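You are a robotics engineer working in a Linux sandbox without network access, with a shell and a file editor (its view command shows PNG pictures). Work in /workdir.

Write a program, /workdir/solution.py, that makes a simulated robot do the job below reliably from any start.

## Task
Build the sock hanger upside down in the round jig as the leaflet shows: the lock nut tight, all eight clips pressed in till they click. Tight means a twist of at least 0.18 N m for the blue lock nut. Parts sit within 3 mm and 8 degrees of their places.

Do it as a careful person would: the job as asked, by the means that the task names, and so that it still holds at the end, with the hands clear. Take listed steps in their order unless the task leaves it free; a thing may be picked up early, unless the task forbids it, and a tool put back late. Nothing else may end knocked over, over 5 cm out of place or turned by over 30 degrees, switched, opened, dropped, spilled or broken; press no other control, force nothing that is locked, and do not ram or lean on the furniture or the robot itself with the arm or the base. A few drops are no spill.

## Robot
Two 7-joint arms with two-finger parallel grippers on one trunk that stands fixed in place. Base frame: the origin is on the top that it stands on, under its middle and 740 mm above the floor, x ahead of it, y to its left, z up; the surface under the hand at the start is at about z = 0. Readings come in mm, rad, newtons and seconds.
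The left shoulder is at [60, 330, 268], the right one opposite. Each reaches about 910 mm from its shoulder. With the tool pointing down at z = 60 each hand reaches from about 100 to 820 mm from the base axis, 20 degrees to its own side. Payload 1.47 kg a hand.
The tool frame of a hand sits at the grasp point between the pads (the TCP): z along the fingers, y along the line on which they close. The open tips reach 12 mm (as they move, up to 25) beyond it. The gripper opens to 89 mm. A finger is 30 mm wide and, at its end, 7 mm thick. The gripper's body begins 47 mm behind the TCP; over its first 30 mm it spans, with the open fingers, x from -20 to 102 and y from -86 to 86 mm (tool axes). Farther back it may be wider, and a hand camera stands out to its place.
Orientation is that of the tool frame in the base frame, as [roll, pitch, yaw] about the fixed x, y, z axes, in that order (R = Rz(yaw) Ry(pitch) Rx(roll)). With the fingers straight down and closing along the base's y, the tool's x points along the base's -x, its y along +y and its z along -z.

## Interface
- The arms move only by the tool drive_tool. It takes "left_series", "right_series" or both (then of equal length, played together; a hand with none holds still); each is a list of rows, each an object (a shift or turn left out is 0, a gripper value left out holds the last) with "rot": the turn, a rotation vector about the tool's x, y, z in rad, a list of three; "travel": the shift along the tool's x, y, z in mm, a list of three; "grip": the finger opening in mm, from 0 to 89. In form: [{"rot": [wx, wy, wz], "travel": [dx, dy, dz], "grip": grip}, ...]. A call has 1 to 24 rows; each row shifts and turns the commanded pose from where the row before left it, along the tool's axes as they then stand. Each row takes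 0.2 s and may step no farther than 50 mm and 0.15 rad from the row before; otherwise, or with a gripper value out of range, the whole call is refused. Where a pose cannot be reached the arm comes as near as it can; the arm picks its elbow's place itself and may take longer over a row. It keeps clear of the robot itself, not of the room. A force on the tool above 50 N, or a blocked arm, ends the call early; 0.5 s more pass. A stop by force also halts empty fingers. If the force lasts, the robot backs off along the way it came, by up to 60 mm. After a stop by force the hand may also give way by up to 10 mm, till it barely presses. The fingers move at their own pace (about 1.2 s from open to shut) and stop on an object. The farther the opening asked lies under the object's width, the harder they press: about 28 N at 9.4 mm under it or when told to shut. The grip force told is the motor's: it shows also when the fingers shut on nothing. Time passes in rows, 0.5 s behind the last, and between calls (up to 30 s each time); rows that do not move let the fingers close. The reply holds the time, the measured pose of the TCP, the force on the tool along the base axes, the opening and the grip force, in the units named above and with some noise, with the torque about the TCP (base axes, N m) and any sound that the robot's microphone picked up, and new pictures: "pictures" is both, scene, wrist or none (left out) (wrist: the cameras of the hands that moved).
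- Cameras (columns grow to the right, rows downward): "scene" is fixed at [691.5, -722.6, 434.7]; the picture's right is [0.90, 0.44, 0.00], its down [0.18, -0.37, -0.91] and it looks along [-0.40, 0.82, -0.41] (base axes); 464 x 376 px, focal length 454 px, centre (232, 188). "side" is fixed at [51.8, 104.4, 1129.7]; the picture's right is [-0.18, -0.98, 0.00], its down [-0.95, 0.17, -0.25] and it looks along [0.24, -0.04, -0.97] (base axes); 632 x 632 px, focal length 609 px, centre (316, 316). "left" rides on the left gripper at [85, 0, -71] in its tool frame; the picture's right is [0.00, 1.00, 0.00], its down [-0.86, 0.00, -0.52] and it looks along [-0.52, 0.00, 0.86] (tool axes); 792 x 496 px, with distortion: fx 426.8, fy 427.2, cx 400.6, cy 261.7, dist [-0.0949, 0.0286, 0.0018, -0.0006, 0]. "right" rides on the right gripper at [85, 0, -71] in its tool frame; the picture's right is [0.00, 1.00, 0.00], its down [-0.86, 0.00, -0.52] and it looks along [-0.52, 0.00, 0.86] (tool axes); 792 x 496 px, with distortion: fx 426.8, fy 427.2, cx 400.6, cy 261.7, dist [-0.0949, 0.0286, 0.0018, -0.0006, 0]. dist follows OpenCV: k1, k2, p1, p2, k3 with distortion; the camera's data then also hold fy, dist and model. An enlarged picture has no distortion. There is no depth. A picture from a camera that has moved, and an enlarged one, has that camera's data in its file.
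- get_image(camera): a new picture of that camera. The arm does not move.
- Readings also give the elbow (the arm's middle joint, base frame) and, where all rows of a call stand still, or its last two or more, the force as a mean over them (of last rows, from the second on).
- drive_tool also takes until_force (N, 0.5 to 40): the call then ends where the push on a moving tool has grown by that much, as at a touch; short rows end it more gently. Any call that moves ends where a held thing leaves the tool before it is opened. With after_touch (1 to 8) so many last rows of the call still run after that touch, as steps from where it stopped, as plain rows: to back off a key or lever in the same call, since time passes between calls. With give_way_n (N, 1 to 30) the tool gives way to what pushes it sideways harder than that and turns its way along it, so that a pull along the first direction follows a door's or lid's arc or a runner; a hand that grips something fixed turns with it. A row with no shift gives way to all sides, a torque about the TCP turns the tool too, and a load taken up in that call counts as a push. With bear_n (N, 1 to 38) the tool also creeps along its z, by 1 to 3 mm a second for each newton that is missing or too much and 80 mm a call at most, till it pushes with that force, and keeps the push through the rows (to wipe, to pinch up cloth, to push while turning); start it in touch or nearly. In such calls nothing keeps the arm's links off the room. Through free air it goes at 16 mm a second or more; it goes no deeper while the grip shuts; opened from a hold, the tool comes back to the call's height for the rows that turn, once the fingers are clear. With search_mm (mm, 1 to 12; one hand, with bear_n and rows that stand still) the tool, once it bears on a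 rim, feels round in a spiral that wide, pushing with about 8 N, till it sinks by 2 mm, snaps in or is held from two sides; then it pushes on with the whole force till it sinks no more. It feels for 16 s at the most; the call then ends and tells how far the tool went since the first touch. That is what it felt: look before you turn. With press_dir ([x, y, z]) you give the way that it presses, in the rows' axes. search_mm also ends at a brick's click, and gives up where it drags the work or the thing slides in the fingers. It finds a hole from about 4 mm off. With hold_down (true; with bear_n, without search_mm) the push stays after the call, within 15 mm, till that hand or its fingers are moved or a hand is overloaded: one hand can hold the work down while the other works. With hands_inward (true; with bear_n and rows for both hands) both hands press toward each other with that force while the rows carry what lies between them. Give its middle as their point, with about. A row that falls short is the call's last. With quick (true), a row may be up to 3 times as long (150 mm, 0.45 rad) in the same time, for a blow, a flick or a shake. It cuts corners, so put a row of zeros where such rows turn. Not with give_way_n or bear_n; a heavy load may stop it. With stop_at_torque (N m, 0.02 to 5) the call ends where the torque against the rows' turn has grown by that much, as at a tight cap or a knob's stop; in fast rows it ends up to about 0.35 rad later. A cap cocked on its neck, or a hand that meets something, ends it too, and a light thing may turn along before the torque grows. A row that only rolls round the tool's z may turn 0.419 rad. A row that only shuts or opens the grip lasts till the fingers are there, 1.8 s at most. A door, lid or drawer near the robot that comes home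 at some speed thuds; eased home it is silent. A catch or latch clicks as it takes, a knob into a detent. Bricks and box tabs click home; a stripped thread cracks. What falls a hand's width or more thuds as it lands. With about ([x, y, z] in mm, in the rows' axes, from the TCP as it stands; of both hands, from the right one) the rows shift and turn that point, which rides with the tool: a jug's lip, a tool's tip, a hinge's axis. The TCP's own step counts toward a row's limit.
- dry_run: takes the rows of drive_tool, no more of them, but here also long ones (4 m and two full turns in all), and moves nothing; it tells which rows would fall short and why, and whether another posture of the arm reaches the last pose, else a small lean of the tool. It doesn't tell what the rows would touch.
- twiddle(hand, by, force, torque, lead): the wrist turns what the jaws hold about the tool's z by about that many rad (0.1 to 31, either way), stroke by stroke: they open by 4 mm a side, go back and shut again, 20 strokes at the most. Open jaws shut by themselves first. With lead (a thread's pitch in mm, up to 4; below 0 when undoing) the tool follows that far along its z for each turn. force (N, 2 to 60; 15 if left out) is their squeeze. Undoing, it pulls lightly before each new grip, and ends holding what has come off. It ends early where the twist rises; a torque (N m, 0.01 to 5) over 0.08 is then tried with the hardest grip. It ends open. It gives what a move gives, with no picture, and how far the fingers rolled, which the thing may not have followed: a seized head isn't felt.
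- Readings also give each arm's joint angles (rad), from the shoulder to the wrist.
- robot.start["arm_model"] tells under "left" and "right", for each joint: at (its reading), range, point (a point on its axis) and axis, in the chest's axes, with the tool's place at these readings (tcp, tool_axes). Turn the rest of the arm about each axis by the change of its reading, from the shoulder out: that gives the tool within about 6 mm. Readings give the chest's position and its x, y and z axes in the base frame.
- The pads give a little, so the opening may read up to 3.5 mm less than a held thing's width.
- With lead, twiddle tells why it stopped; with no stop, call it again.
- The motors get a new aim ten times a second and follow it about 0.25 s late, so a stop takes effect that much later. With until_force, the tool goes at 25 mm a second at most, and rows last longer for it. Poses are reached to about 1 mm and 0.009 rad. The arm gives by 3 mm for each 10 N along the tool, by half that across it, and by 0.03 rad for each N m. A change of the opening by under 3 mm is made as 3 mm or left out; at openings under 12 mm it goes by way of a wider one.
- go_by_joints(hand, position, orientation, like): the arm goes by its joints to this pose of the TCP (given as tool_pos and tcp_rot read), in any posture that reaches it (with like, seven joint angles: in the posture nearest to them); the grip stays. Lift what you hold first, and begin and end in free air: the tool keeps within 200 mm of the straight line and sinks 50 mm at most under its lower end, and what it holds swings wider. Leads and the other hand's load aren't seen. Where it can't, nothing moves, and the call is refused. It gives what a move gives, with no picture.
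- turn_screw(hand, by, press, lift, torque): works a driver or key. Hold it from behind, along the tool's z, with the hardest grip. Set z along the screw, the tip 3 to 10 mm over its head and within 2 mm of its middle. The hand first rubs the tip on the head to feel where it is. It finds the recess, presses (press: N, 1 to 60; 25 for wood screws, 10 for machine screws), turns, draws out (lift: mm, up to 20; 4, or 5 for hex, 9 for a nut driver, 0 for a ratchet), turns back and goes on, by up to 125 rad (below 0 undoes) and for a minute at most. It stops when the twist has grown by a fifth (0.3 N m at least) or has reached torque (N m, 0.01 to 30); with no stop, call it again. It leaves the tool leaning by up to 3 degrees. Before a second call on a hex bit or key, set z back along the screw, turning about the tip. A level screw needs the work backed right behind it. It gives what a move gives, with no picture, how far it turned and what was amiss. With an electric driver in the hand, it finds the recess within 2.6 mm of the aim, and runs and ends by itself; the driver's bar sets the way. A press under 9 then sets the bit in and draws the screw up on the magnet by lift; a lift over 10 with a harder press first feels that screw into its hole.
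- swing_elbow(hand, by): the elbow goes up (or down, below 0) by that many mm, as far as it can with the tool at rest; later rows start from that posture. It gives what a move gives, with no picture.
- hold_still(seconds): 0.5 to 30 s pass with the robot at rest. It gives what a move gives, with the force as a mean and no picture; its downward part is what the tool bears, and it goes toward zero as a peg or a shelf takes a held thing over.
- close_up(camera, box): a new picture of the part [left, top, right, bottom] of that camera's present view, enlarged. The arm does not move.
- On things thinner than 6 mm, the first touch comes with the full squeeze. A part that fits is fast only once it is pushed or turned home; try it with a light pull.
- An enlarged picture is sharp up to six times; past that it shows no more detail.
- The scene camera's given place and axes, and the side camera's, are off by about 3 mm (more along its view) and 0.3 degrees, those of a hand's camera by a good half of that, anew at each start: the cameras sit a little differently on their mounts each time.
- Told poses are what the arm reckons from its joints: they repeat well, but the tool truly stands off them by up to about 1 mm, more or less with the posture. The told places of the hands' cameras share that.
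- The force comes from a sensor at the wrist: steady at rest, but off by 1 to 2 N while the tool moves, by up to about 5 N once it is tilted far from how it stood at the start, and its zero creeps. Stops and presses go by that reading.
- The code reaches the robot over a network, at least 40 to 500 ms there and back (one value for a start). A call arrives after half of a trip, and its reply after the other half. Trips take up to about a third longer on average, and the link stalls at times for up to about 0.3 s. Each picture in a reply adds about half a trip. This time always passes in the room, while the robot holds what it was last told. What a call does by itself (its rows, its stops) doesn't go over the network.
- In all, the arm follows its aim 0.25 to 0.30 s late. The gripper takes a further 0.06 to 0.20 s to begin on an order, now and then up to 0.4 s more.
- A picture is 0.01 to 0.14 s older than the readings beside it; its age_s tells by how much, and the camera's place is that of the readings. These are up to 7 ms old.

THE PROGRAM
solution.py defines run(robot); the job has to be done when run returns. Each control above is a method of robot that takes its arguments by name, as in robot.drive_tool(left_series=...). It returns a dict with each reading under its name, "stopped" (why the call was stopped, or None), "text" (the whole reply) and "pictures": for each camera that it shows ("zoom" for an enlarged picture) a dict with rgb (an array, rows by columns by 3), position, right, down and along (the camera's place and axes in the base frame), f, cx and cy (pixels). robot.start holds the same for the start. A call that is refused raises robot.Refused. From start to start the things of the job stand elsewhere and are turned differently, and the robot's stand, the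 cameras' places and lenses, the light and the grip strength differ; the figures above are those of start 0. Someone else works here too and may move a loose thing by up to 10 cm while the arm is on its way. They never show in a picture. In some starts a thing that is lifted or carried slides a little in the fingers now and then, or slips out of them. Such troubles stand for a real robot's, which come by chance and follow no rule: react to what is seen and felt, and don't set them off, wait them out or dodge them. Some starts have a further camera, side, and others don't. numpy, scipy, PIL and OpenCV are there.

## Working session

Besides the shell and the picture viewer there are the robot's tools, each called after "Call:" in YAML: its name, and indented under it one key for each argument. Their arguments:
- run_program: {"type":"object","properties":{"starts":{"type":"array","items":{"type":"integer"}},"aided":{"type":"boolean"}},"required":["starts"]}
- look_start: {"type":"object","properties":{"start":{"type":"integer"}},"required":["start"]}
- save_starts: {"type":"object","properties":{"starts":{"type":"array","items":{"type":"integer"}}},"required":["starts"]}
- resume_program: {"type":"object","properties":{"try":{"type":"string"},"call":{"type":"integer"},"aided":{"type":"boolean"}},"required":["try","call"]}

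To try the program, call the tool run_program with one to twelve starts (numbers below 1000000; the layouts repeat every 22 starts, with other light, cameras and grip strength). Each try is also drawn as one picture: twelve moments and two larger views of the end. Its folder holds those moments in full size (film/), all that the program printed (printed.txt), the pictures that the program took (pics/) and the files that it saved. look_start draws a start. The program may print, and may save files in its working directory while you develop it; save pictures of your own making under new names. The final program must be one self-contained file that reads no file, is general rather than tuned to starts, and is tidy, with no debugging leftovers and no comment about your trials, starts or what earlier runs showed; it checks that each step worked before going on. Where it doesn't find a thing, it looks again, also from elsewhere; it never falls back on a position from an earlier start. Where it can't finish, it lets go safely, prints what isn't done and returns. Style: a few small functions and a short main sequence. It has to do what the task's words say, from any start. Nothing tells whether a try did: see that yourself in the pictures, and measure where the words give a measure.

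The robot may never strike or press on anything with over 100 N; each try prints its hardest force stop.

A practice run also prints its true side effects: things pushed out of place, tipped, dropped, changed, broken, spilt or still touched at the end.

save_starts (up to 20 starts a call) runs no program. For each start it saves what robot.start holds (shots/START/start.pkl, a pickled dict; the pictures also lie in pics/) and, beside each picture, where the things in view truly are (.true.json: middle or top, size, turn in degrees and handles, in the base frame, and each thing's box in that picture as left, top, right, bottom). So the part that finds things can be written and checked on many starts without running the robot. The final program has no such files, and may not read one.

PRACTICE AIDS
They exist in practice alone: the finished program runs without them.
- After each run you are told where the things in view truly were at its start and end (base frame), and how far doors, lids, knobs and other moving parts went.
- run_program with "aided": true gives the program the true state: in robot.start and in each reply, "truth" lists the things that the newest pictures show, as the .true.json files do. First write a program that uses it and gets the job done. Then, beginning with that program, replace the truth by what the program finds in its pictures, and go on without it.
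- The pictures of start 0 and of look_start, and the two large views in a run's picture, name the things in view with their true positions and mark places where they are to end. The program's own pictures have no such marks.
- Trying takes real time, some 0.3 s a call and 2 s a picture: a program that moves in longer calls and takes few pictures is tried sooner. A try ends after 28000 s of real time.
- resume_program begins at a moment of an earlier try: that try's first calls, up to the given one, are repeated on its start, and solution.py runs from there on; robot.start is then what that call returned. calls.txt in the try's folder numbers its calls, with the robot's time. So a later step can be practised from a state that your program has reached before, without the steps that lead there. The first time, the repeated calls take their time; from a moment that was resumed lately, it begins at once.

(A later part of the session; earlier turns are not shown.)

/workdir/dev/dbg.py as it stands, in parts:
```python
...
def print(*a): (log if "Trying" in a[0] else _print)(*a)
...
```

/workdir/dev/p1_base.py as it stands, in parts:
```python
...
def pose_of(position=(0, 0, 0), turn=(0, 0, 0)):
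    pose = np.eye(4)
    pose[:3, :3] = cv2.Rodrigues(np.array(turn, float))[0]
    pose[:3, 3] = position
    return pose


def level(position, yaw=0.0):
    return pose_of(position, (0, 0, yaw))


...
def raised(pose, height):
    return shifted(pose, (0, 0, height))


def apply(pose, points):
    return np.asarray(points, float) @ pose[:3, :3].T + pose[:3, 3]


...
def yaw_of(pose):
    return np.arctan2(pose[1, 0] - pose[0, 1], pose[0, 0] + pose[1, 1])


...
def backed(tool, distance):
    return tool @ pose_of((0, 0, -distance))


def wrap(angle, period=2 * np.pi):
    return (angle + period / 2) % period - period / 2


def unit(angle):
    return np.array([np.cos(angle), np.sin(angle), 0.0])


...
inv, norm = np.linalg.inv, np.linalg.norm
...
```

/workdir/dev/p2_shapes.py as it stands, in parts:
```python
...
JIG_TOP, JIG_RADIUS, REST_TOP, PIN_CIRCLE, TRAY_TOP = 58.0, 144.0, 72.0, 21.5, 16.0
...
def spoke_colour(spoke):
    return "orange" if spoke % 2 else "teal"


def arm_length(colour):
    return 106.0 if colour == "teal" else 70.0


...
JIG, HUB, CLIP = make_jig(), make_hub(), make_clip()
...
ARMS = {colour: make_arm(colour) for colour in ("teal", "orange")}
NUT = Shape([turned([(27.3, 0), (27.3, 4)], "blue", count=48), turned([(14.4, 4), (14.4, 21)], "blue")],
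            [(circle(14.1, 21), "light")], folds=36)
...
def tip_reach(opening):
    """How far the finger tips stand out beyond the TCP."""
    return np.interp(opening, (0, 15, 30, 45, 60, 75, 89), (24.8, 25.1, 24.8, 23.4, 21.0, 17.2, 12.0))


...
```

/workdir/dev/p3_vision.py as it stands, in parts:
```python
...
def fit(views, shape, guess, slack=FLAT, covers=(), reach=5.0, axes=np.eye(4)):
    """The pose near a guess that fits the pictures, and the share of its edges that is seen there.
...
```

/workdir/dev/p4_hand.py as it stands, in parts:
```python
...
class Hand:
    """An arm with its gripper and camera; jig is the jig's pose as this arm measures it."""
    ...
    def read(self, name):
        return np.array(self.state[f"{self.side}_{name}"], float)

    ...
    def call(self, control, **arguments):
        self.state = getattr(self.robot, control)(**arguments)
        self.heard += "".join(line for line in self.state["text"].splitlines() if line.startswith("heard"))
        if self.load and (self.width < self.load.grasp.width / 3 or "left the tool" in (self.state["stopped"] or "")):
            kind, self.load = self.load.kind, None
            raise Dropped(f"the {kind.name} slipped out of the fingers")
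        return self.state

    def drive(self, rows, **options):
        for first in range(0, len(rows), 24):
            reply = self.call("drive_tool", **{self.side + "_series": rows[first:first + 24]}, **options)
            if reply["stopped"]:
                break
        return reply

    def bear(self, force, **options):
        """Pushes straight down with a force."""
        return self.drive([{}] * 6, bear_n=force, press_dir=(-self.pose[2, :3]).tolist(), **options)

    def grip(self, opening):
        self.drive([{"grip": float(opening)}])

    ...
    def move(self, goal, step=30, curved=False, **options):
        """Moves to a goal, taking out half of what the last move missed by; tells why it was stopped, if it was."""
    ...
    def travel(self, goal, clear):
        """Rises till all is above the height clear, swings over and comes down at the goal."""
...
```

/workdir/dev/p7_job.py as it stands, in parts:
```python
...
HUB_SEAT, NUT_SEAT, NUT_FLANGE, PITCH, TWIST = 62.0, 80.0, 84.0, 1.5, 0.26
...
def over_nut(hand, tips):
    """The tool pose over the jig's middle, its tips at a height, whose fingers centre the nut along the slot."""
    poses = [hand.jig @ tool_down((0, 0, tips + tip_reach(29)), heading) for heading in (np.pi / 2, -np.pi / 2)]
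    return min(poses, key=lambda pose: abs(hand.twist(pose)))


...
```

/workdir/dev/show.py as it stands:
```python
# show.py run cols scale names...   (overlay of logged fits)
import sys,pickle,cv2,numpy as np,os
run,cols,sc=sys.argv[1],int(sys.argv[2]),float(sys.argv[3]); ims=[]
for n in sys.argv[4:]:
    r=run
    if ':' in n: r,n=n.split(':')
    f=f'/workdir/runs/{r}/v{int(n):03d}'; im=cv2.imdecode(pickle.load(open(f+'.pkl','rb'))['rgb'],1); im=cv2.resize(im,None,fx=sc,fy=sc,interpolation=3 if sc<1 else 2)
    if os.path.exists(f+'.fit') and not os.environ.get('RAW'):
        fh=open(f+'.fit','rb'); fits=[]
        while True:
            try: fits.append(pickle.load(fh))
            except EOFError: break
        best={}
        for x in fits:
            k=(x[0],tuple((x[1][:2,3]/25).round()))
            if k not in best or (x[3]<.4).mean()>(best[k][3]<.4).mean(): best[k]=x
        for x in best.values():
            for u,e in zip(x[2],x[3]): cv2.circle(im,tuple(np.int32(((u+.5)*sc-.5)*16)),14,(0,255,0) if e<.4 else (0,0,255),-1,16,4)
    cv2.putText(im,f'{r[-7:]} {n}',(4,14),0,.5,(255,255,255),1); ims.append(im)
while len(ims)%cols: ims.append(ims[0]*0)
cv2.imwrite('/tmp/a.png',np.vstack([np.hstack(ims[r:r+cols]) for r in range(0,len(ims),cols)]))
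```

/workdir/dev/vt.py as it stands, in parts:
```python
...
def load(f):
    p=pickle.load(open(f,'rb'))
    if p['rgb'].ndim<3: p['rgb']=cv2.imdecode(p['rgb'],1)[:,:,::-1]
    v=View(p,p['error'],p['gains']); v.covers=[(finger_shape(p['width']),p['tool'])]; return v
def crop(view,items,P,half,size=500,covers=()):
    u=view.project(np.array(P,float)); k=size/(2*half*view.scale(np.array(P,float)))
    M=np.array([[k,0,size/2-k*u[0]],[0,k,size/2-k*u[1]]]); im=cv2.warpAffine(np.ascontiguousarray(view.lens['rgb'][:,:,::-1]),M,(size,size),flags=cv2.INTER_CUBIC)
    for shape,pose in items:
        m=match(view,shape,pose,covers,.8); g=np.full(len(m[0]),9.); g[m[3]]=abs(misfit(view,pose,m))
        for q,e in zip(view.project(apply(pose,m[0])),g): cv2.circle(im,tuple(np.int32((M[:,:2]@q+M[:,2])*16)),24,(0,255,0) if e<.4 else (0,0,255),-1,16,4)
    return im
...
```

View /tmp/a.png

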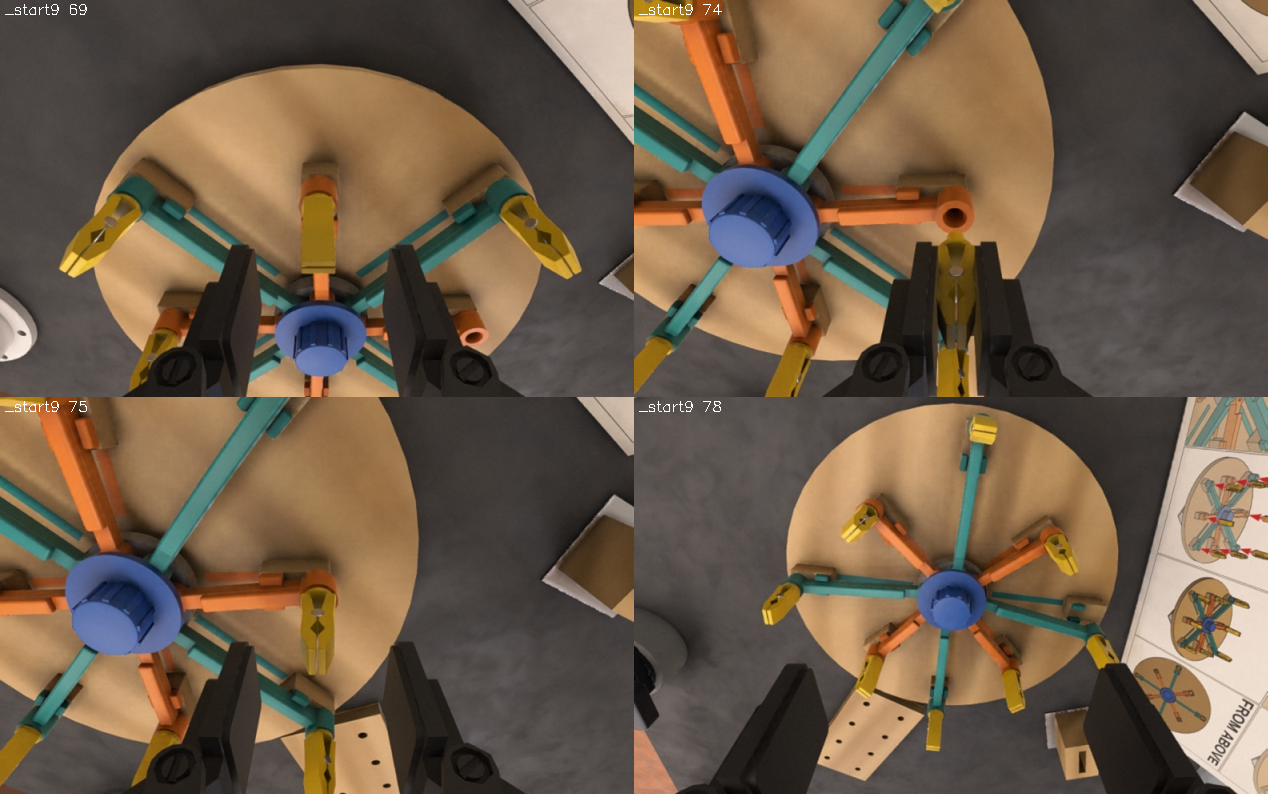

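```bash
cd /workdir; grep -n -E " (9[789][0-9]|10[01][0-9])\.[0-9] s" runs/016_start9/calls.txt | cut -d: -f2 | tr '\n' ';'; grep calib runs/016_start9/log.txt
cat > dev/x1.py <<'E'

np.set_printoptions(precision=2, suppress=True, linewidth=200)
def log(*a): pass
def run(robot):
    r = robot.start
    print(list(r.keys()))
    hand = Hand.__new__(Hand); hand.robot, hand.side, hand.state, hand.sign = robot, "right", r, -1
    hand.shoulder = np.array([60., -330, 0]); hand.aim, hand.load, hand.heard = hand.pose, None, ""
    hand.jig = level(JIGPOS, np.radians(90))
    def show(tag):
        print(tag, hand.state["time_s"], hand.read("tool_pos"), hand.read("tcp_rot"), "F", hand.read("ft_force"), "T", hand.read("torque"), hand.width, hand.state["stopped"])
    def truth():
        s = hand.drive([{}], pictures="both")
        for t in s.get("truth", []):
            if any(k in t["name"] for k in ("teal", "nut", "hub", "hook")) and "stand" not in t["name"]: print("   ", {k: v for k, v in t.items() if k not in ("box", "size", "size_mm")})
    show("start"); truth()
    hand.grip(48)
    hand.travel(over_nut(hand, NUT_FLANGE + 25), 142); show("over")
    hand.move(over_nut(hand, NUT_FLANGE + 2), step=4, until_force=4); show("down"); truth()
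    hand.call("twiddle", hand=hand.side, by=2 * np.pi, lead=PITCH, torque=TWIST); show("twiddled"); truth()
E
head -c 600 shots/9/pics/*scene.true.json
```

```text
544 970.5 s drive_tool;545 971.4 s drive_tool;546 972.2 s drive_tool;547 974.3 s drive_tool;548 976.2 s drive_tool;549 978.1 s drive_tool;550 979.9 s drive_tool;551 981.8 s drive_tool;552 983.8 s drive_tool;553 985.5 s drive_tool;554 986.8 s drive_tool;555 987.6 s drive_tool;556 989.3 s drive_tool;557 990.1 s drive_tool;558 992.0 s drive_tool;559 993.1 s drive_tool;560 995.0 s drive_tool;561 1007.5 s twiddle;562 1008.5 s drive_tool;563 1010.6 s drive_tool;564 1011.8 s drive_tool;565 1013.5 s drive_tool;566 1015.1 s drive_tool;567 1015.2 s dry_run;568 1017.5 s drive_tool;569 1018.4 s drive_tool;570 1018.6 s dry_run;calib right [366.26 149.48 0.33 | 0.00 0.00 89.90] [-0.82  0.47  2.96] [0.42 1.22 0.62]
calib left [364.62 150.07 0.27 | 0.00 0.00 90.09] [ 0.83  0.41 -0.54] [ 2.77  2.28 -0.08]
{"time_s": 0.0, "things": [{"name": "white hanger hook", "centre": [567.0, -82.0, 50.0], "size": [44.0, 26.0, 91.0], "yaw": -71.0, "tilt": 0, "foot_top_z": [4.0, 96.0], "box": [344, 226, 359, 249]}, {"name": "grey pinned hub", "centre": [463.0, -218.0, 9.0], "size": [59.0, 59.0, 17.0], "yaw": -118.0, "tilt": 0, "foot_top_z": [0.0, 17.0], "box": [298, 312, 336, 344]}, {"name": "long teal arm", "centre": [175.0, 352.0, 8.0], "size": [123.0, 18.0, 15.0], "yaw": -88.0, "tilt": 0, "foot_top_z": [0.0, 15.0], "box": [140, 168, 148, 192]}, {"name": "short orange arm", "centre": [118.0, 497.0, 8.0], "s
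```

```bash
cd /workdir; cat > dev/x1.py <<'E'

np.set_printoptions(precision=2, suppress=True, linewidth=200)
def log(*a): pass
def run(robot):
    r = robot.start
    hand = Hand.__new__(Hand); hand.robot, hand.side, hand.state, hand.sign = robot, "right", r, -1
    hand.shoulder = np.array([60., -330, 0]); hand.aim, hand.load, hand.heard = hand.pose, None, ""
    hand.jig = level((366.26, 149.48, 0.33), np.radians(89.9))
    def show(tag):
        print(tag, hand.state["time_s"], hand.read("tool_pos"), hand.read("tcp_rot"), "F", hand.read("ft_force"), "T", hand.read("torque"), hand.width, (hand.state["stopped"] or "")[:40])
    def truth():
        s = hand.drive([{}], pictures="both")
        print("   ", [(t["name"].split()[-2][0], *map(int, t["centre"]), int(t["yaw"]), t["tilt"]) for t in s.get("truth", []) if any(k in t["name"] for k in ("teal", "nut", "hub", "hook")) and "stand" not in t["name"]])
    show("start"); truth()
    for f in (2, 1):
        hand.bear(f, give_way_n=1); show("eased")
    hand.grip(19); show("open")
    hand.move(backed(hand.pose, 45), step=10); show("back"); hand.grip(48); truth()
    hand.travel(over_nut(hand, NUT_FLANGE + 25), 142); show("over"); truth()
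    hand.move(over_nut(hand, NUT_FLANGE + 2), step=4, until_force=4); show("down"); truth()
    hand.call("twiddle", hand=hand.side, by=2 * np.pi, lead=PITCH, torque=TWIST); show("twiddled"); truth()
    hand.move(over_nut(hand, (hand.pose - hand.jig)[2, 3] - tip_reach(29)), step=3); show("re"); truth()
    hand.move(over_nut(hand, NUT_FLANGE - 5), step=1, until_force=3); show("touch"); truth()
    hand.move(backed(hand.pose, 45), step=10); show("back"); truth()
E
sh dev/build.sh dev/x1.py; cat dev/build.sh
```

```text
cd /workdir; cat dev/p[1-7]_*.py $@ > solution.py; python3 -c "import solution" ; rm -f log.txt; rm -rf __pycache__
```

Call:
resume_program:
  try: "016_start9"
  call: 551
  aided: true

```text
start 9: the program ran to its end; ended at 1020 s after 20 calls; force stops 0; side effects: none; picture: runs/017_start9/film.png
truly, at the start (base frame, mm): white hanger hook middle [567.0, -82.0, 50.0], turned -71.0 degrees; grey pinned hub middle [463.0, -218.0, 9.0], turned -118.0 degrees; long teal arm middle [175.0, 352.0, 8.0], turned -88.0 degrees; short orange arm middle [118.0, 497.0, 8.0], turned -127.0 degrees; long teal arm middle [254.0, 364.0, 8.0], turned -89.0 degrees; short orange arm middle [425.0, 433.0, 8.0], turned -87.0 degrees; long teal arm middle [321.0, 331.0, 8.0], turned -85.0 degrees; short orange arm middle [227.0, 510.0, 8.0], turned -114.0 degrees; long teal arm middle [380.0, 375.0, 8.0], turned -99.0 degrees; short orange arm middle [448.0, 545.0, 8.0], turned -81.0 degrees; yellow swivel clip middle [280.0, -52.0, 31.0], turned -116.0 degrees; yellow swivel clip middle [260.0, -93.0, 31.0], turned -116.0 degrees; yellow swivel clip middle [240.0, -134.0, 31.0], turned -116.0 degrees; yellow swivel clip middle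 [220.0, -176.0, 31.0], turned -116.0 degrees; yellow swivel clip middle [325.0, -73.0, 31.0], turned -116.0 degrees; yellow swivel clip middle [305.0, -115.0, 31.0], turned -116.0 degrees
truly, at the end (base frame, mm): white hanger hook middle [365.0, 149.0, 50.0], turned 88.0 degrees; grey pinned hub middle [366.0, 149.0, 71.0], turned -92.0 degrees; long teal arm middle [290.0, 150.0, 80.0], turned 180.0 degrees; short orange arm middle [325.0, 190.0, 80.0], turned 136.0 degrees; long teal arm middle [365.0, 225.0, 80.0], turned 91.0 degrees; short orange arm middle [324.0, 109.0, 80.0], turned -136.0 degrees; long teal arm middle [365.0, 73.0, 80.0], turned -90.0 degrees; short orange arm middle [405.0, 190.0, 80.0], turned 47.0 degrees; long teal arm middle [441.0, 149.0, 80.0], turned 1.0 degrees; short orange arm middle [406.0, 108.0, 80.0], turned -43.0 degrees; yellow swivel clip middle [299.0, 85.0, 102.0], turned -138.0 degrees; yellow swivel clip middle [300.0, 214.0, 102.0], turned -45.0 degrees; yellow swivel clip middle [365.0, 21.0, 102.0], turned -92.0 degrees; yellow swivel clip middle [365.0, 277.0, 102.0], turned -90.0 degrees; yellow swivel clip middle [431.0, 84.0, 102.0], turned -48.0 degrees; yellow swivel clip middle [429.0, 215.0, 102.0], turned -135.0 degrees
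-0.7 28.8] T [-0.1  -0.05  0.01] 13.3 
    [('h', 365, 147, 50, 88, 0), ('p', 365, 147, 71, -92, 0), ('t', 290, 149, 80, 179, 0), ('t', 365, 223, 80, 91, 0), ('t', 365, 72, 80, -89, 0), ('t', 441, 149, 80, 2, 0)]
eased 984.6 [433.2  83.3 124. ] [-3.14 -0.    0.75] F [-0.7  1.3  4.9] T [-0.17  0.   -0.02] 13.5 
eased 986.5 [433.3  83.4 124. ] [ 3.14 -0.    0.75] F [-0.5  1.4  1.8] T [-0.15 -0.04 -0.02] 13.5 
open 988.1 [433.2  83.5 123. ] [ 3.14 -0.    0.75] F [-0.6  0.7 -0.6] T [-0.13 -0.07  0.01] 19.2 
back 989.8 [432.5  83.3 168.2] [ 3.14 -0.    0.75] F [-0.7  0.6 -0.8] T [-0.11 -0.09  0.  ] 19.2 
    [('h', 365, 147, 50, 88, 0), ('p', 366, 147, 71, -92, 0), ('t', 290, 149, 80, 179, 0), ('t', 366, 223, 80, 91, 0), ('t', 365, 72, 80, -89, 0), ('t', 441, 149, 80, 2, 0)]
over 995.2 [365.8 150.  133.7] [-3.14  0.    0.  ] F [-0.3  0.8 -0.9] T [-0.16 -0.05  0.01] 48.4 
    [('h', 365, 147, 50, 88, 0), ('p', 366, 147, 71, -92, 0), ('t', 290, 149, 80, 179, 0), ('t', 366, 223, 80, 91, 0), ('t', 365, 72, 80, -89, 0), ('t', 441, 149, 80, 2, 0)]
down 998.0 [365.9 150.1 111.3] [-3.14  0.    0.  ] F [-0.7  0.5 -1. ] T [-0.11 -0.09  0.  ] 48.4 
    [('h', 365, 147, 50, 88, 0), ('p', 366, 147, 71, -92, 0), ('t', 290, 149, 80, 179, 0), ('t', 366, 223, 80, 91, 0), ('t', 365, 72, 80, -89, 0), ('t', 441, 149, 80, 2, 0)]
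twiddled 1011.3 [366.5 148.1 111.4] [-3.14  0.   -0.12] F [-0.7  1.  -0.5] T [-0.17 -0.12  0.01] 43.2 the twist at the wrist rose to the torqu
    [('h', 365, 149, 50, 88, 0), ('p', 366, 149, 71, -92, 0), ('t', 290, 150, 80, 180, 0), ('t', 365, 225, 80, 91, 0), ('t', 365, 73, 80, -90, 0), ('t', 441, 149, 80, 1, 0)]
re 1013.1 [365.8 149.3 111.7] [-3.14  0.    0.  ] F [-0.4  0.9 -0.4] T [-0.16 -0.06  0.01] 43.2 
    [('h', 365, 149, 50, 88, 0), ('p', 366, 149, 71, -92, 0), ('t', 290, 150, 80, 180, 0), ('t', 365, 225, 80, 91, 0), ('t', 365, 73, 80, -90, 0), ('t', 441, 149, 80, 1, 0)]
touch 1016.2 [365.9 150.  108. ] [-3.14  0.   -0.  ] F [-0.4  0.9 -0.1] T [-0.15 -0.07  0.01] 43.2 stopped in row 7 (right hand): the force
    [('h', 365, 149, 50, 88, 0), ('p', 366, 149, 71, -92, 0), ('t', 290, 150, 80, 180, 0), ('t', 365, 225, 80, 91, 0), ('t', 365, 73, 80, -90, 0), ('t', 441, 149, 79, 1, 0)]
back 1018.8 [366.2 149.4 153.4] [-3.14  0.   -0.  ] F [-0.2  0.9 -0.6] T [-0.15 -0.04  0.  ] 43.2 
    [('h', 365, 149, 50, 88, 0), ('p', 366, 149, 71, -92, 0), ('t', 290, 150, 80, 180, 0), ('t', 365, 225, 80, 91, 0), ('t', 365, 73, 80, -90, 0), ('t', 441, 149, 80, 1, 0)]
```

```bash
cd /workdir; grep -vE "^   fit measure_load|fit measure JIG" runs/016_start0/log.txt | sed -n '/calib left/,/BUILT teal/p' | sed -e 's/ T \[[^]]*\]//; s/stopped in row//' | cut -c1-250 | head -70
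```

```text
calib left [364.03 50.35 0.01 | 0.00 0.00 90.09] [-0.56  1.55 -4.78] [ 2.11 -3.22  0.75]
look v020 left 136.9 [490.1 310.2 320.1] hd -0 J [ 0.6 -0.2 -0.5  2.  -0.1  1.4  0.1]
look v021 left 141.9 [299.8 469.4 320.3] hd 75 J [ 0.  -0.8 -0.4  2.4 -0.3  1.5  1.1]
survey [('orange arm', 332.0, 462.0, -95), ('orange arm', 476.0, 445.0, -64), ('lock nut', 475.0, 203.0, 3), ('teal arm', 340.0, 272.0, -79), ('teal arm', 279.0, 298.0, -102), ('orange arm', 113.0, 432.0, -86), ('teal arm', 411.0, 314.0, -65), ('oran
plan teal arm [214. 242.   7.] 4 lean 11 -> 8 cpu 0.14
look v022 left 150.2 [224.5 235.3  78.9] hd 106 J [ 0.2 -0.6  0.4  3.   0.3  0.9  2.2]
   fit inspect teal 0.73 n212 d [-0.84 0.73 0.24 | -0.01 -0.04 0.48]
   fit inspect teal 0.24 n225 d [0.71 -0.51 -0.02 | 0.02 -0.00 -0.36]
  . l 154.9 drive 8 {'until_force': 4} [217.6 241.8  29.8] F [ 0.1 -0.2 -0.2] w 17.8 J3 0.4 
  . l 156.1 drive 1 {} [218.3 240.8  30. ] F [ 0.1 -0.1 -0.2] w 0.0 J3 0.4 
TROUBLE the fingers did not get the teal arm
Trying again: the fingers did not get the teal arm.
plan teal arm [214. 243.   8.] 4 lean 11 -> 8 cpu 0.15
look v023 left 164.4 [222.7 247.4  78.6] hd 107 J [ 0.2 -0.7  0.3  3.   0.2  1.   2.2]
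   fit inspect teal 0.00 n210 d [0.00 0.00 0.00 | 0.00 0.00 -0.00]
   fit inspect teal 0.00 n223 d [0.00 0.00 0.00 | 0.00 0.00 -0.00]
look v024 left 170.7 [490.6 310.3 319.2] hd 0 J [ 0.4 -0.2 -0.3  2.  -0.1  1.4  0.1]
look v025 left 175.8 [300.8 470.9 319.4] hd 74 J [-0.  -0.7 -0.3  2.4 -0.2  1.5  1. ]
survey [('orange arm', 332.0, 463.0, -95), ('orange arm', 476.0, 445.0, -64), ('teal arm', 411.0, 314.0, -66), ('orange arm', 114.0, 432.0, -85), ('teal arm', 279.0, 298.0, -102), ('lock nut', 475.0, 203.0, 1), ('teal arm', 340.0, 273.0, -80), ('teal
TROUBLE the teal arm was not where it had been
Trying again: the teal arm was not where it had been.
plan teal arm [228. 339.   7.] 4 lean 14 -> 0 cpu 0.13
look v026 left 182.4 [245.1 346.   78.2] hd 109 J [-0.1 -0.6 -0.1  3.   0.   1.   1.8]
   fit inspect teal 0.93 n204 d [-0.21 1.02 0.32 | -0.00 -0.07 0.37]
   fit inspect teal 0.40 n221 d [0.21 -1.46 -0.01 | 0.00 0.00 0.20]
  . l 187.3 drive 8 {'until_force': 4} [235.4 343.   28.9] F [-0.1 -0.2  0.1] w 18.1 J3 -0.1 
  . l 188.7 drive 1 {} [235.8 343.2  29.8] F [-0.1 -0.3  2.3] w 8.9 J3 -0.1 
TROUBLE the teal arm slipped out of the fingers
  DROP call 115 190.3 [236.1 342.8  47.8] ]  4 (left hand): the held thing left the tool; the commanded pose is now the measured one
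Trying again: the teal arm slipped out of the fingers.
look v027 left 197.0 [270.7 377.3 197.3] hd 44 J [ 0.1 -1.  -0.3  2.8 -0.2  1.3  0.8]
look v028 left 200.6 [276.  315.  197.2] hd -36 J [ 0.6 -1.1 -0.4  2.8 -0.4  1.3 -0.2]
SEARCH v027 2 teal [236.1 342.8  47.8] score 0.7 at [205.22 331.03   6.56] tilt 157 cpu 1.32
plan teal arm [205. 331.   7.] 0 None cpu 0.0
plan teal arm [205. 331.   7.] 0 None cpu 0.0
TROUBLE the teal arm lies where it can't be taken
Trying again: the teal arm lies where it can't be taken.
look v029 left 209.5 [243.7 300.2 196.8] hd -40 J [ 0.6 -1.2 -0.4  2.9 -0.3  1.4 -0.2]
look v030 left 213.0 [241.6 362.9 197.3] hd 40 J [ 0.1 -1.2 -0.2  2.9 -0.2  1.4  0.7]
SEARCH v029 2 teal [205.22 331.03   6.56] score 0.86 at [279.6  299.     4.81] tilt 176 cpu 2.82
plan teal arm [280. 299.   5.] 0 lean 13 -> table cpu 0.2
  . l 225.3 drive 7 {'until_force': 4} [270.1 250.2  38.7] F [-0.2  0.4 -0.1] w 27.8 J3 0.6 
  . l 226.7 drive 1 {} [271.  250.8  38.3] F [ 0.   0.5 -0.2] w 17.8 J3 0.6 
   reaches False [621.37 319.6  115.87] twist 0.00 lean 64 wrist 783
   reaches False [615.17 335.05 115.87] twist 0.56 lean 64 wrist 731
  . l 237.0 drive 7 {'until_force': 3} [600.3 340.7 117. ] F [ 0.5 -1.7  1.4] w 17.8 J3 -0.2  7 (left hand): TOUCH
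  . l 238.4 drive 1 {} [600.3 340.7 116.9] F [ 0.7 -1.5  0.5] w 23.7 J3 -0.2 heard: thud
LAID [600. 320.   0.] lean 64
look v031 left 247.7 [575.8 362.7 197.1] hd 119 J [ 0.3  0.2 -0.4  1.9  0.1  1.1  2. ]
look v032 left 251.2 [637.  350.6 197. ] hd 39 J [ 0.1  0.4 -0.2  1.6  0.1  1.1  0.6]
look v033 left 254.7 [636.7 288.7 196.8] hd -41 J [ 0.   0.4  0.   1.6 -0.   1.1 -0.6]
look v034 left 258.2 [575.  278.7 196.6] hd -121 J [-0.1  0.2  0.2  1.9 -0.   1.  -2. ]
SEARCH v031 4 teal [600. 320.   0.] score 0.91 at [604.96 270.51   7.38] tilt 1 cpu 1.89
plan teal arm [605. 271.   7.] 4 lean 1 -> 0 cpu 5.67
  . l 280.5 drive 7 {'until_force': 4} [602.8 282.2  26.4] F [0.1 0.1 0.1] w 18.1 J3 -0.2 
  . l 281.7 drive 1 {} [602.8 282.2  26.4] F [0.  0.2 0. ] w 8.1 J3 -0.2 
look v035 left 291.4 [363.6 112.6 116.7] hd -90 J [ 0.5 -0.1  0.1  2.6  0.   0.7 -1. ]
   fit measure HUB 0.93 n168 d [-0.15 0.09 -0.00 | 0.00 0.00 -0.06]
   over [-0.13  0.11  9.09] [ 0.32 -0.   -0.23]
  . l 295.7 drive 6 {'until_force': 4} [364.3 112.7  98.8] F [-0.3  0.   1.5] w 8.1 J3 0.1  6 (left hand): TOUCH
height 0.56
look v036 left 301.0 [364.  112.7 143.5] hd -91 J [ 0.5 -0.2  0.1  2.5  0.   0.8 -1. ]
   fit measure teal 0.90 n205 d [-0.12 -0.02 -0.01 | -0.00 -0.01 -0.15]
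BUILT teal arm [20.52 1.01 71.99 | -0.00 -0.01 -0.82]
```

```bash
cd /workdir; RAW=1 python3 dev/show.py 016_start0 3 0.55 21 22 23 25 26 27; grep -n -E " (14[5-9]|15[0-9]|18[2-9]|19[0-2])\.[0-9] s" runs/016_start0/calls.txt | cut -d: -f2 | tr '\n' ';'
```

```text
83 145.1 s drive_tool;84 148.3 s drive_tool;85 149.4 s drive_tool;86 150.2 s drive_tool;87 151.5 s drive_tool;88 152.7 s drive_tool;89 154.9 s drive_tool;90 156.1 s drive_tool;91 157.3 s drive_tool;92 158.9 s drive_tool;93 159.1 s dry_run;94 159.1 s dry_run;110 182.4 s drive_tool;111 183.9 s drive_tool;112 185.1 s drive_tool;113 187.3 s drive_tool;114 188.7 s drive_tool;115 190.3 s drive_tool;116 192.3 s drive_tool;117 192.3 s dry_run;
```

View /tmp/a.png

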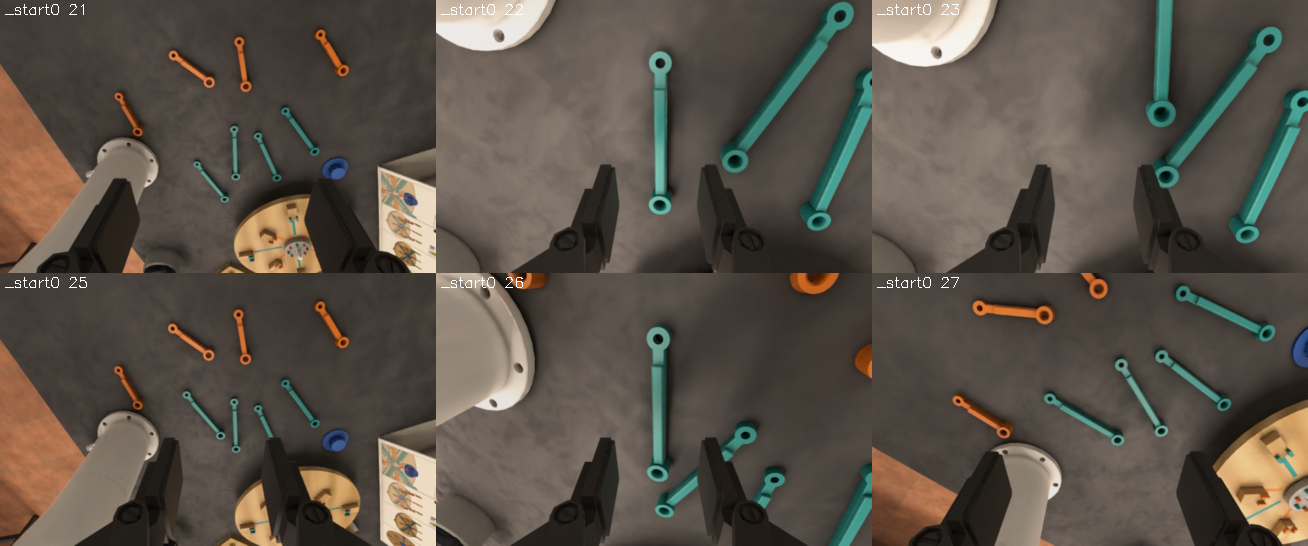

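```bash
cd /workdir; grep -l -E "left the tool" runs/*/log.txt | tr '\n' ' '; cat > dev/x2.py <<'E'

np.set_printoptions(precision=2, suppress=True, linewidth=200)
def log(*a): pass
def run(robot):
    r = robot.start
    hand = Hand.__new__(Hand); hand.robot, hand.side, hand.state, hand.sign = robot, "left", r, 1
    hand.shoulder = np.array([60., 330, 0]); hand.aim, hand.load, hand.heard = hand.pose, None, ""
    def show(tag):
        print(tag, hand.state["time_s"], hand.read("tool_pos"), "F", hand.read("ft_force"), hand.width, (hand.state["stopped"] or "")[:60], end=" ")
        s = hand.drive([{}], pictures="wrist")
        print([(*map(int, t["centre"]), int(t["yaw"]), t["tilt"], t["foot_top_z"]) for t in s.get("truth", []) if "teal" in t["name"] and t["centre"][0] < 260])
    show("start")
    hand.grip(0); show("shut")
    for k in range(4):
        hand.move(raised(hand.pose, 4), step=4); show("up")
E
sh dev/build.sh dev/x2.py
```

```text
runs/012_start3/log.txt runs/014_start3/log.txt runs/016_start0/log.txt 
```

Call:
resume_program:
  try: "016_start0"
  call: 113
  aided: true

```text
start 0: the program ran to its end; ended at 197 s after 11 calls; force stops 0; side effects: none; picture: runs/018_start0/film.png
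truly, at the start (base frame, mm): white hanger hook middle [496.0, -138.0, 50.0], turned -67.0 degrees; grey pinned hub middle [468.0, -280.0, 9.0], turned -86.0 degrees; long teal arm middle [215.0, 243.0, 8.0], turned -73.0 degrees; short orange arm middle [116.0, 433.0, 8.0], turned -85.0 degrees; long teal arm middle [281.0, 300.0, 8.0], turned -102.0 degrees; short orange arm middle [253.0, 479.0, 8.0], turned -52.0 degrees; long teal arm middle [342.0, 274.0, 8.0], turned -79.0 degrees; short orange arm middle [333.0, 463.0, 8.0], turned -95.0 degrees; long teal arm middle [412.0, 315.0, 8.0], turned -66.0 degrees; short orange arm middle [477.0, 446.0, 8.0], turned -64.0 degrees; yellow swivel clip middle [133.0, -125.0, 31.0], turned -53.0 degrees; yellow swivel clip middle [161.0, -161.0, 31.0], turned -53.0 degrees; yellow swivel clip middle [188.0, -198.0, 31.0], turned -53.0 degrees; yellow swivel clip middle [216.0, -235.0, 31.0], turned -53.0 degrees; yellow swivel clip middle [174.0, -95.0, 31.0], turned -53.0 degrees; yellow swivel clip middle [201.0, -132.0, 31.0], turned -53.0 degrees
truly, at the end (base frame, mm): white hanger hook middle [364.0, 50.0, 50.0], turned 90.0 degrees; grey pinned hub middle [364.0, 49.0, 71.0], turned 0.0 degrees; long teal arm middle [229.0, 338.0, 8.0], turned -72.0 degrees; short orange arm middle [116.0, 433.0, 8.0], turned -85.0 degrees; long teal arm middle [281.0, 300.0, 8.0], turned -102.0 degrees; short orange arm middle [253.0, 479.0, 8.0], turned -52.0 degrees; long teal arm middle [342.0, 274.0, 8.0], turned -79.0 degrees; short orange arm middle [333.0, 463.0, 8.0], turned -95.0 degrees; long teal arm middle [412.0, 315.0, 8.0], turned -66.0 degrees; short orange arm middle [477.0, 446.0, 8.0], turned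 -64.0 degrees; yellow swivel clip middle [133.0, -125.0, 31.0], turned -53.0 degrees; yellow swivel clip middle [161.0, -161.0, 31.0], turned -53.0 degrees; yellow swivel clip middle [188.0, -198.0, 31.0], turned -53.0 degrees; yellow swivel clip middle [216.0, -235.0, 31.0], turned -53.0 degrees; yellow swivel clip middle [174.0, -95.0, 31.0], turned -53.0 degrees; yellow swivel clip middle [201.0, -132.0, 31.0], turned -53.0 degrees
start 187.3 [235.5 343.   28.8] F [-0.1 -0.2  0.1] 18.1  [(230, 340, 8, -70, 0, [0.0, 15.0])]
shut 189.6 [235.5 343.2  29.7] F [ 0.2 -0.5  3. ] 8.9  [(232, 340, 8, -70, 5, [0.0, 16.0])]
up 191.4 [234.8 343.1  33. ] F [ 0.  -0.4 -0.3] 8.5  [(231, 340, 11, -70, 6, [3.0, 20.0])]
up 193.0 [235.2 343.1  37.2] F [ 0.1 -0.4 -0.3] 8.5  [(231, 340, 15, -70, 7, [7.0, 24.0])]
up 194.8 [234.6 343.   41.6] F [ 0.2 -0.4  0.2] 3.3  [(229, 338, 8, -72, 0, [0.0, 15.0])]
up 196.2 [234.4 342.9  45.9] F [ 0.1 -0.3 -0.2] 0.0  [(229, 338, 8, -72, 0, [0.0, 15.0])]
```

```bash
cd /workdir; grep -E "^look" runs/016_start0/log.txt | sed -e 's/ J \[.*//' | tail -8; grep FINAL runs/016_start0/log.txt | sed -e "s/[(']//g; s/), /; /g; s/, / /g"; grep "calib right" runs/016_start0/log.txt
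cat > /tmp/t1.py <<'E'
exec(open('/workdir/dev/vt.py').read())
import glob
fs=sorted(glob.glob('/workdir/runs/016_start0/v*.pkl'))[-4:]
views=[load(f) for f in fs]; jig=views[0].lens['jig']
def arm_seat(s): return level((*(PIN_CIRCLE*unit(s*np.pi/4))[:2],72),s*np.pi/4)
parts=[(ARMS[spoke_colour(s)],jig@arm_seat(s)) for s in range(8)]+[(NUT,jig@level((0,0,80)))]+[(CLIP,jig@arm_seat(s)@pose_of((arm_length(spoke_colour(s)),0,15))) for s in range(8)]
hub=[(HUB,jig@level((0,0,62)))]
for anchored in (0,1):
    if anchored:
        for v in views:
            j,s=fit([v],JIG,jig,(1,1,0.3,0.0005,0.0005,0.01),parts+hub,reach=2); print('jig',round(s,2),(j-jig)[:3,3]); v.pose=jig@inv(j)@v.pose
    out=[];res=[]
    for i,(sh,p) in enumerate(parts):
        q,s=fit(views,sh,p,(3,3,0.02,0.001,0.001,0.1),[x for k,x in enumerate(parts) if k!=i]+hub,reach=3); res.append((sh,q))
        out.append('%.2f %s %.0f'%(s,(apply(q,sh.middle)-apply(p,sh.middle))[:2].round(1),np.degrees(wrap(yaw_of(q)-yaw_of(p)))))
    print(out)
ims=[crop(v,res,apply(jig,(0,0,85)),165,620,covers=()) for v in views[:2]]
cv2.imwrite('/tmp/a.png',np.hstack(ims))
E
python3 /tmp/t1.py
```

```text
look v094 right 1118.2 [385.7  -6.7 254.8] hd -69
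look v095 right 1121.7 [422.5  60.1 254.5] hd 11
look v096 right 1125.2 [363.5 107.9 254.9] hd 91
look v097 right 1128.7 [305.7  58.9 254.5] hd 172
look v098 right 1163.0 [383.8  -6.5 254.1] hd -69
look v099 right 1166.5 [422.1  60.  254.7] hd 11
look v100 right 1170.1 [363.7 107.8 254.7] hd 91
look v101 right 1173.7 [306.2  59.  254.1] hd 172
FINAL [t 0.53 -0.0 -0.1; t 0.42 -0.1 0.1; t 0.46 -1.1 -0.6; t 0.32 -0.6 -0.7; o 0.42 0.2 0.4; o 0.45 0.5 0.0; o 0.45 -0.2 0.2; o 0.37 -1.1 -0.1; l 0.67 -0.9 -0.4; c 0.7 -0.2 0.6; c 0.66 -0.6 -0.4; c 0.56 -0.9 -0.9; c 0.55 0.6 -1.2; c 0.63 -0.6 -0.4; c 0.65 0.9 0.4; c 0.66 -1.0 -0.2; c 0.2 0.2 4.6)]
FINAL [t 0.45 -0.4 0.0; t 0.4 -0.1 0.1; t 0.39 -1.1 -0.6; t 0.32 -0.6 -0.7; o 0.42 0.2 0.4; o 0.42 0.5 0.0; o 0.47 -1.1 -0.5; o 0.42 -1.1 -0.1; l 0.68 -1.1 -0.5; c 0.71 -0.4 0.9; c 0.68 -0.5 -0.2; c 0.6 -1.2 -0.8; c 0.57 1.1 -1.2; c 0.64 -0.5 -0.2; c 0.68 1.0 0.6; c 0.71 -1.2 -0.3; c 0.2 0.2 4.6)]
calib right [364.44 48.92 0.04 | 0.00 0.00 90.10] [-1.1  -1.68 -0.38] [ 1.74  1.08 -0.8 ]
['0.51 [-0.  -0.5] 1', '0.48 [ 0.4 -1.1] 1', '0.44 [ 0.6 -0.9] 0', '0.41 [ 0.1 -0.8] -0', '0.47 [ 0.4 -1.7] 0', '0.46 [ 1.4 -1. ] 1', '0.38 [ 1.5 -0.1] 0', '0.42 [-0.   0.1] 1', '0.67 [ 0.4 -1.3] -5', '0.71 [-0.9 -0.6] 3', '0.68 [ 0.4 -1.4] -3', '0.63 [ 0.3 -0.6] 2', '0.68 [ 0.1 -0.7] -2', '0.58 [ 0.8 -1.4] -0', '0.54 [ 1.9 -0.7] 1', '0.59 [1.2 0.8] -2', '0.70 [-0.5  0.8] 0']
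jig 0.99 [0.06 0.04 0.01]
jig 1.0 [-0.22 -0.18  0.02]
jig 0.99 [ 0.02 -0.51  0.03]
jig 1.0 [0.2  0.   0.01]
['0.45 [-0.1 -0.1] 1', '0.48 [ 0.3 -1. ] 1', '0.42 [ 0.2 -1.1] -0', '0.45 [-0.  -0.9] -0', '0.40 [ 0.4 -1.8] 0', '0.42 [ 1.6 -0.9] 1', '0.33 [1.6 0.1] 1', '0.43 [0.  0.4] 1', '0.68 [ 0.4 -1.2] -4', '0.70 [-0.9 -0.4] 2', '0.76 [ 0.1 -1.2] -3', '0.64 [-0.1 -0.6] 2', '0.66 [-0.  -0.7] -2', '0.55 [ 0.7 -1.6] -0', '0.50 [ 2.  -0.7] 2', '0.53 [1.2 0.7] -1', '0.72 [-0.5  0.9] 0']
```

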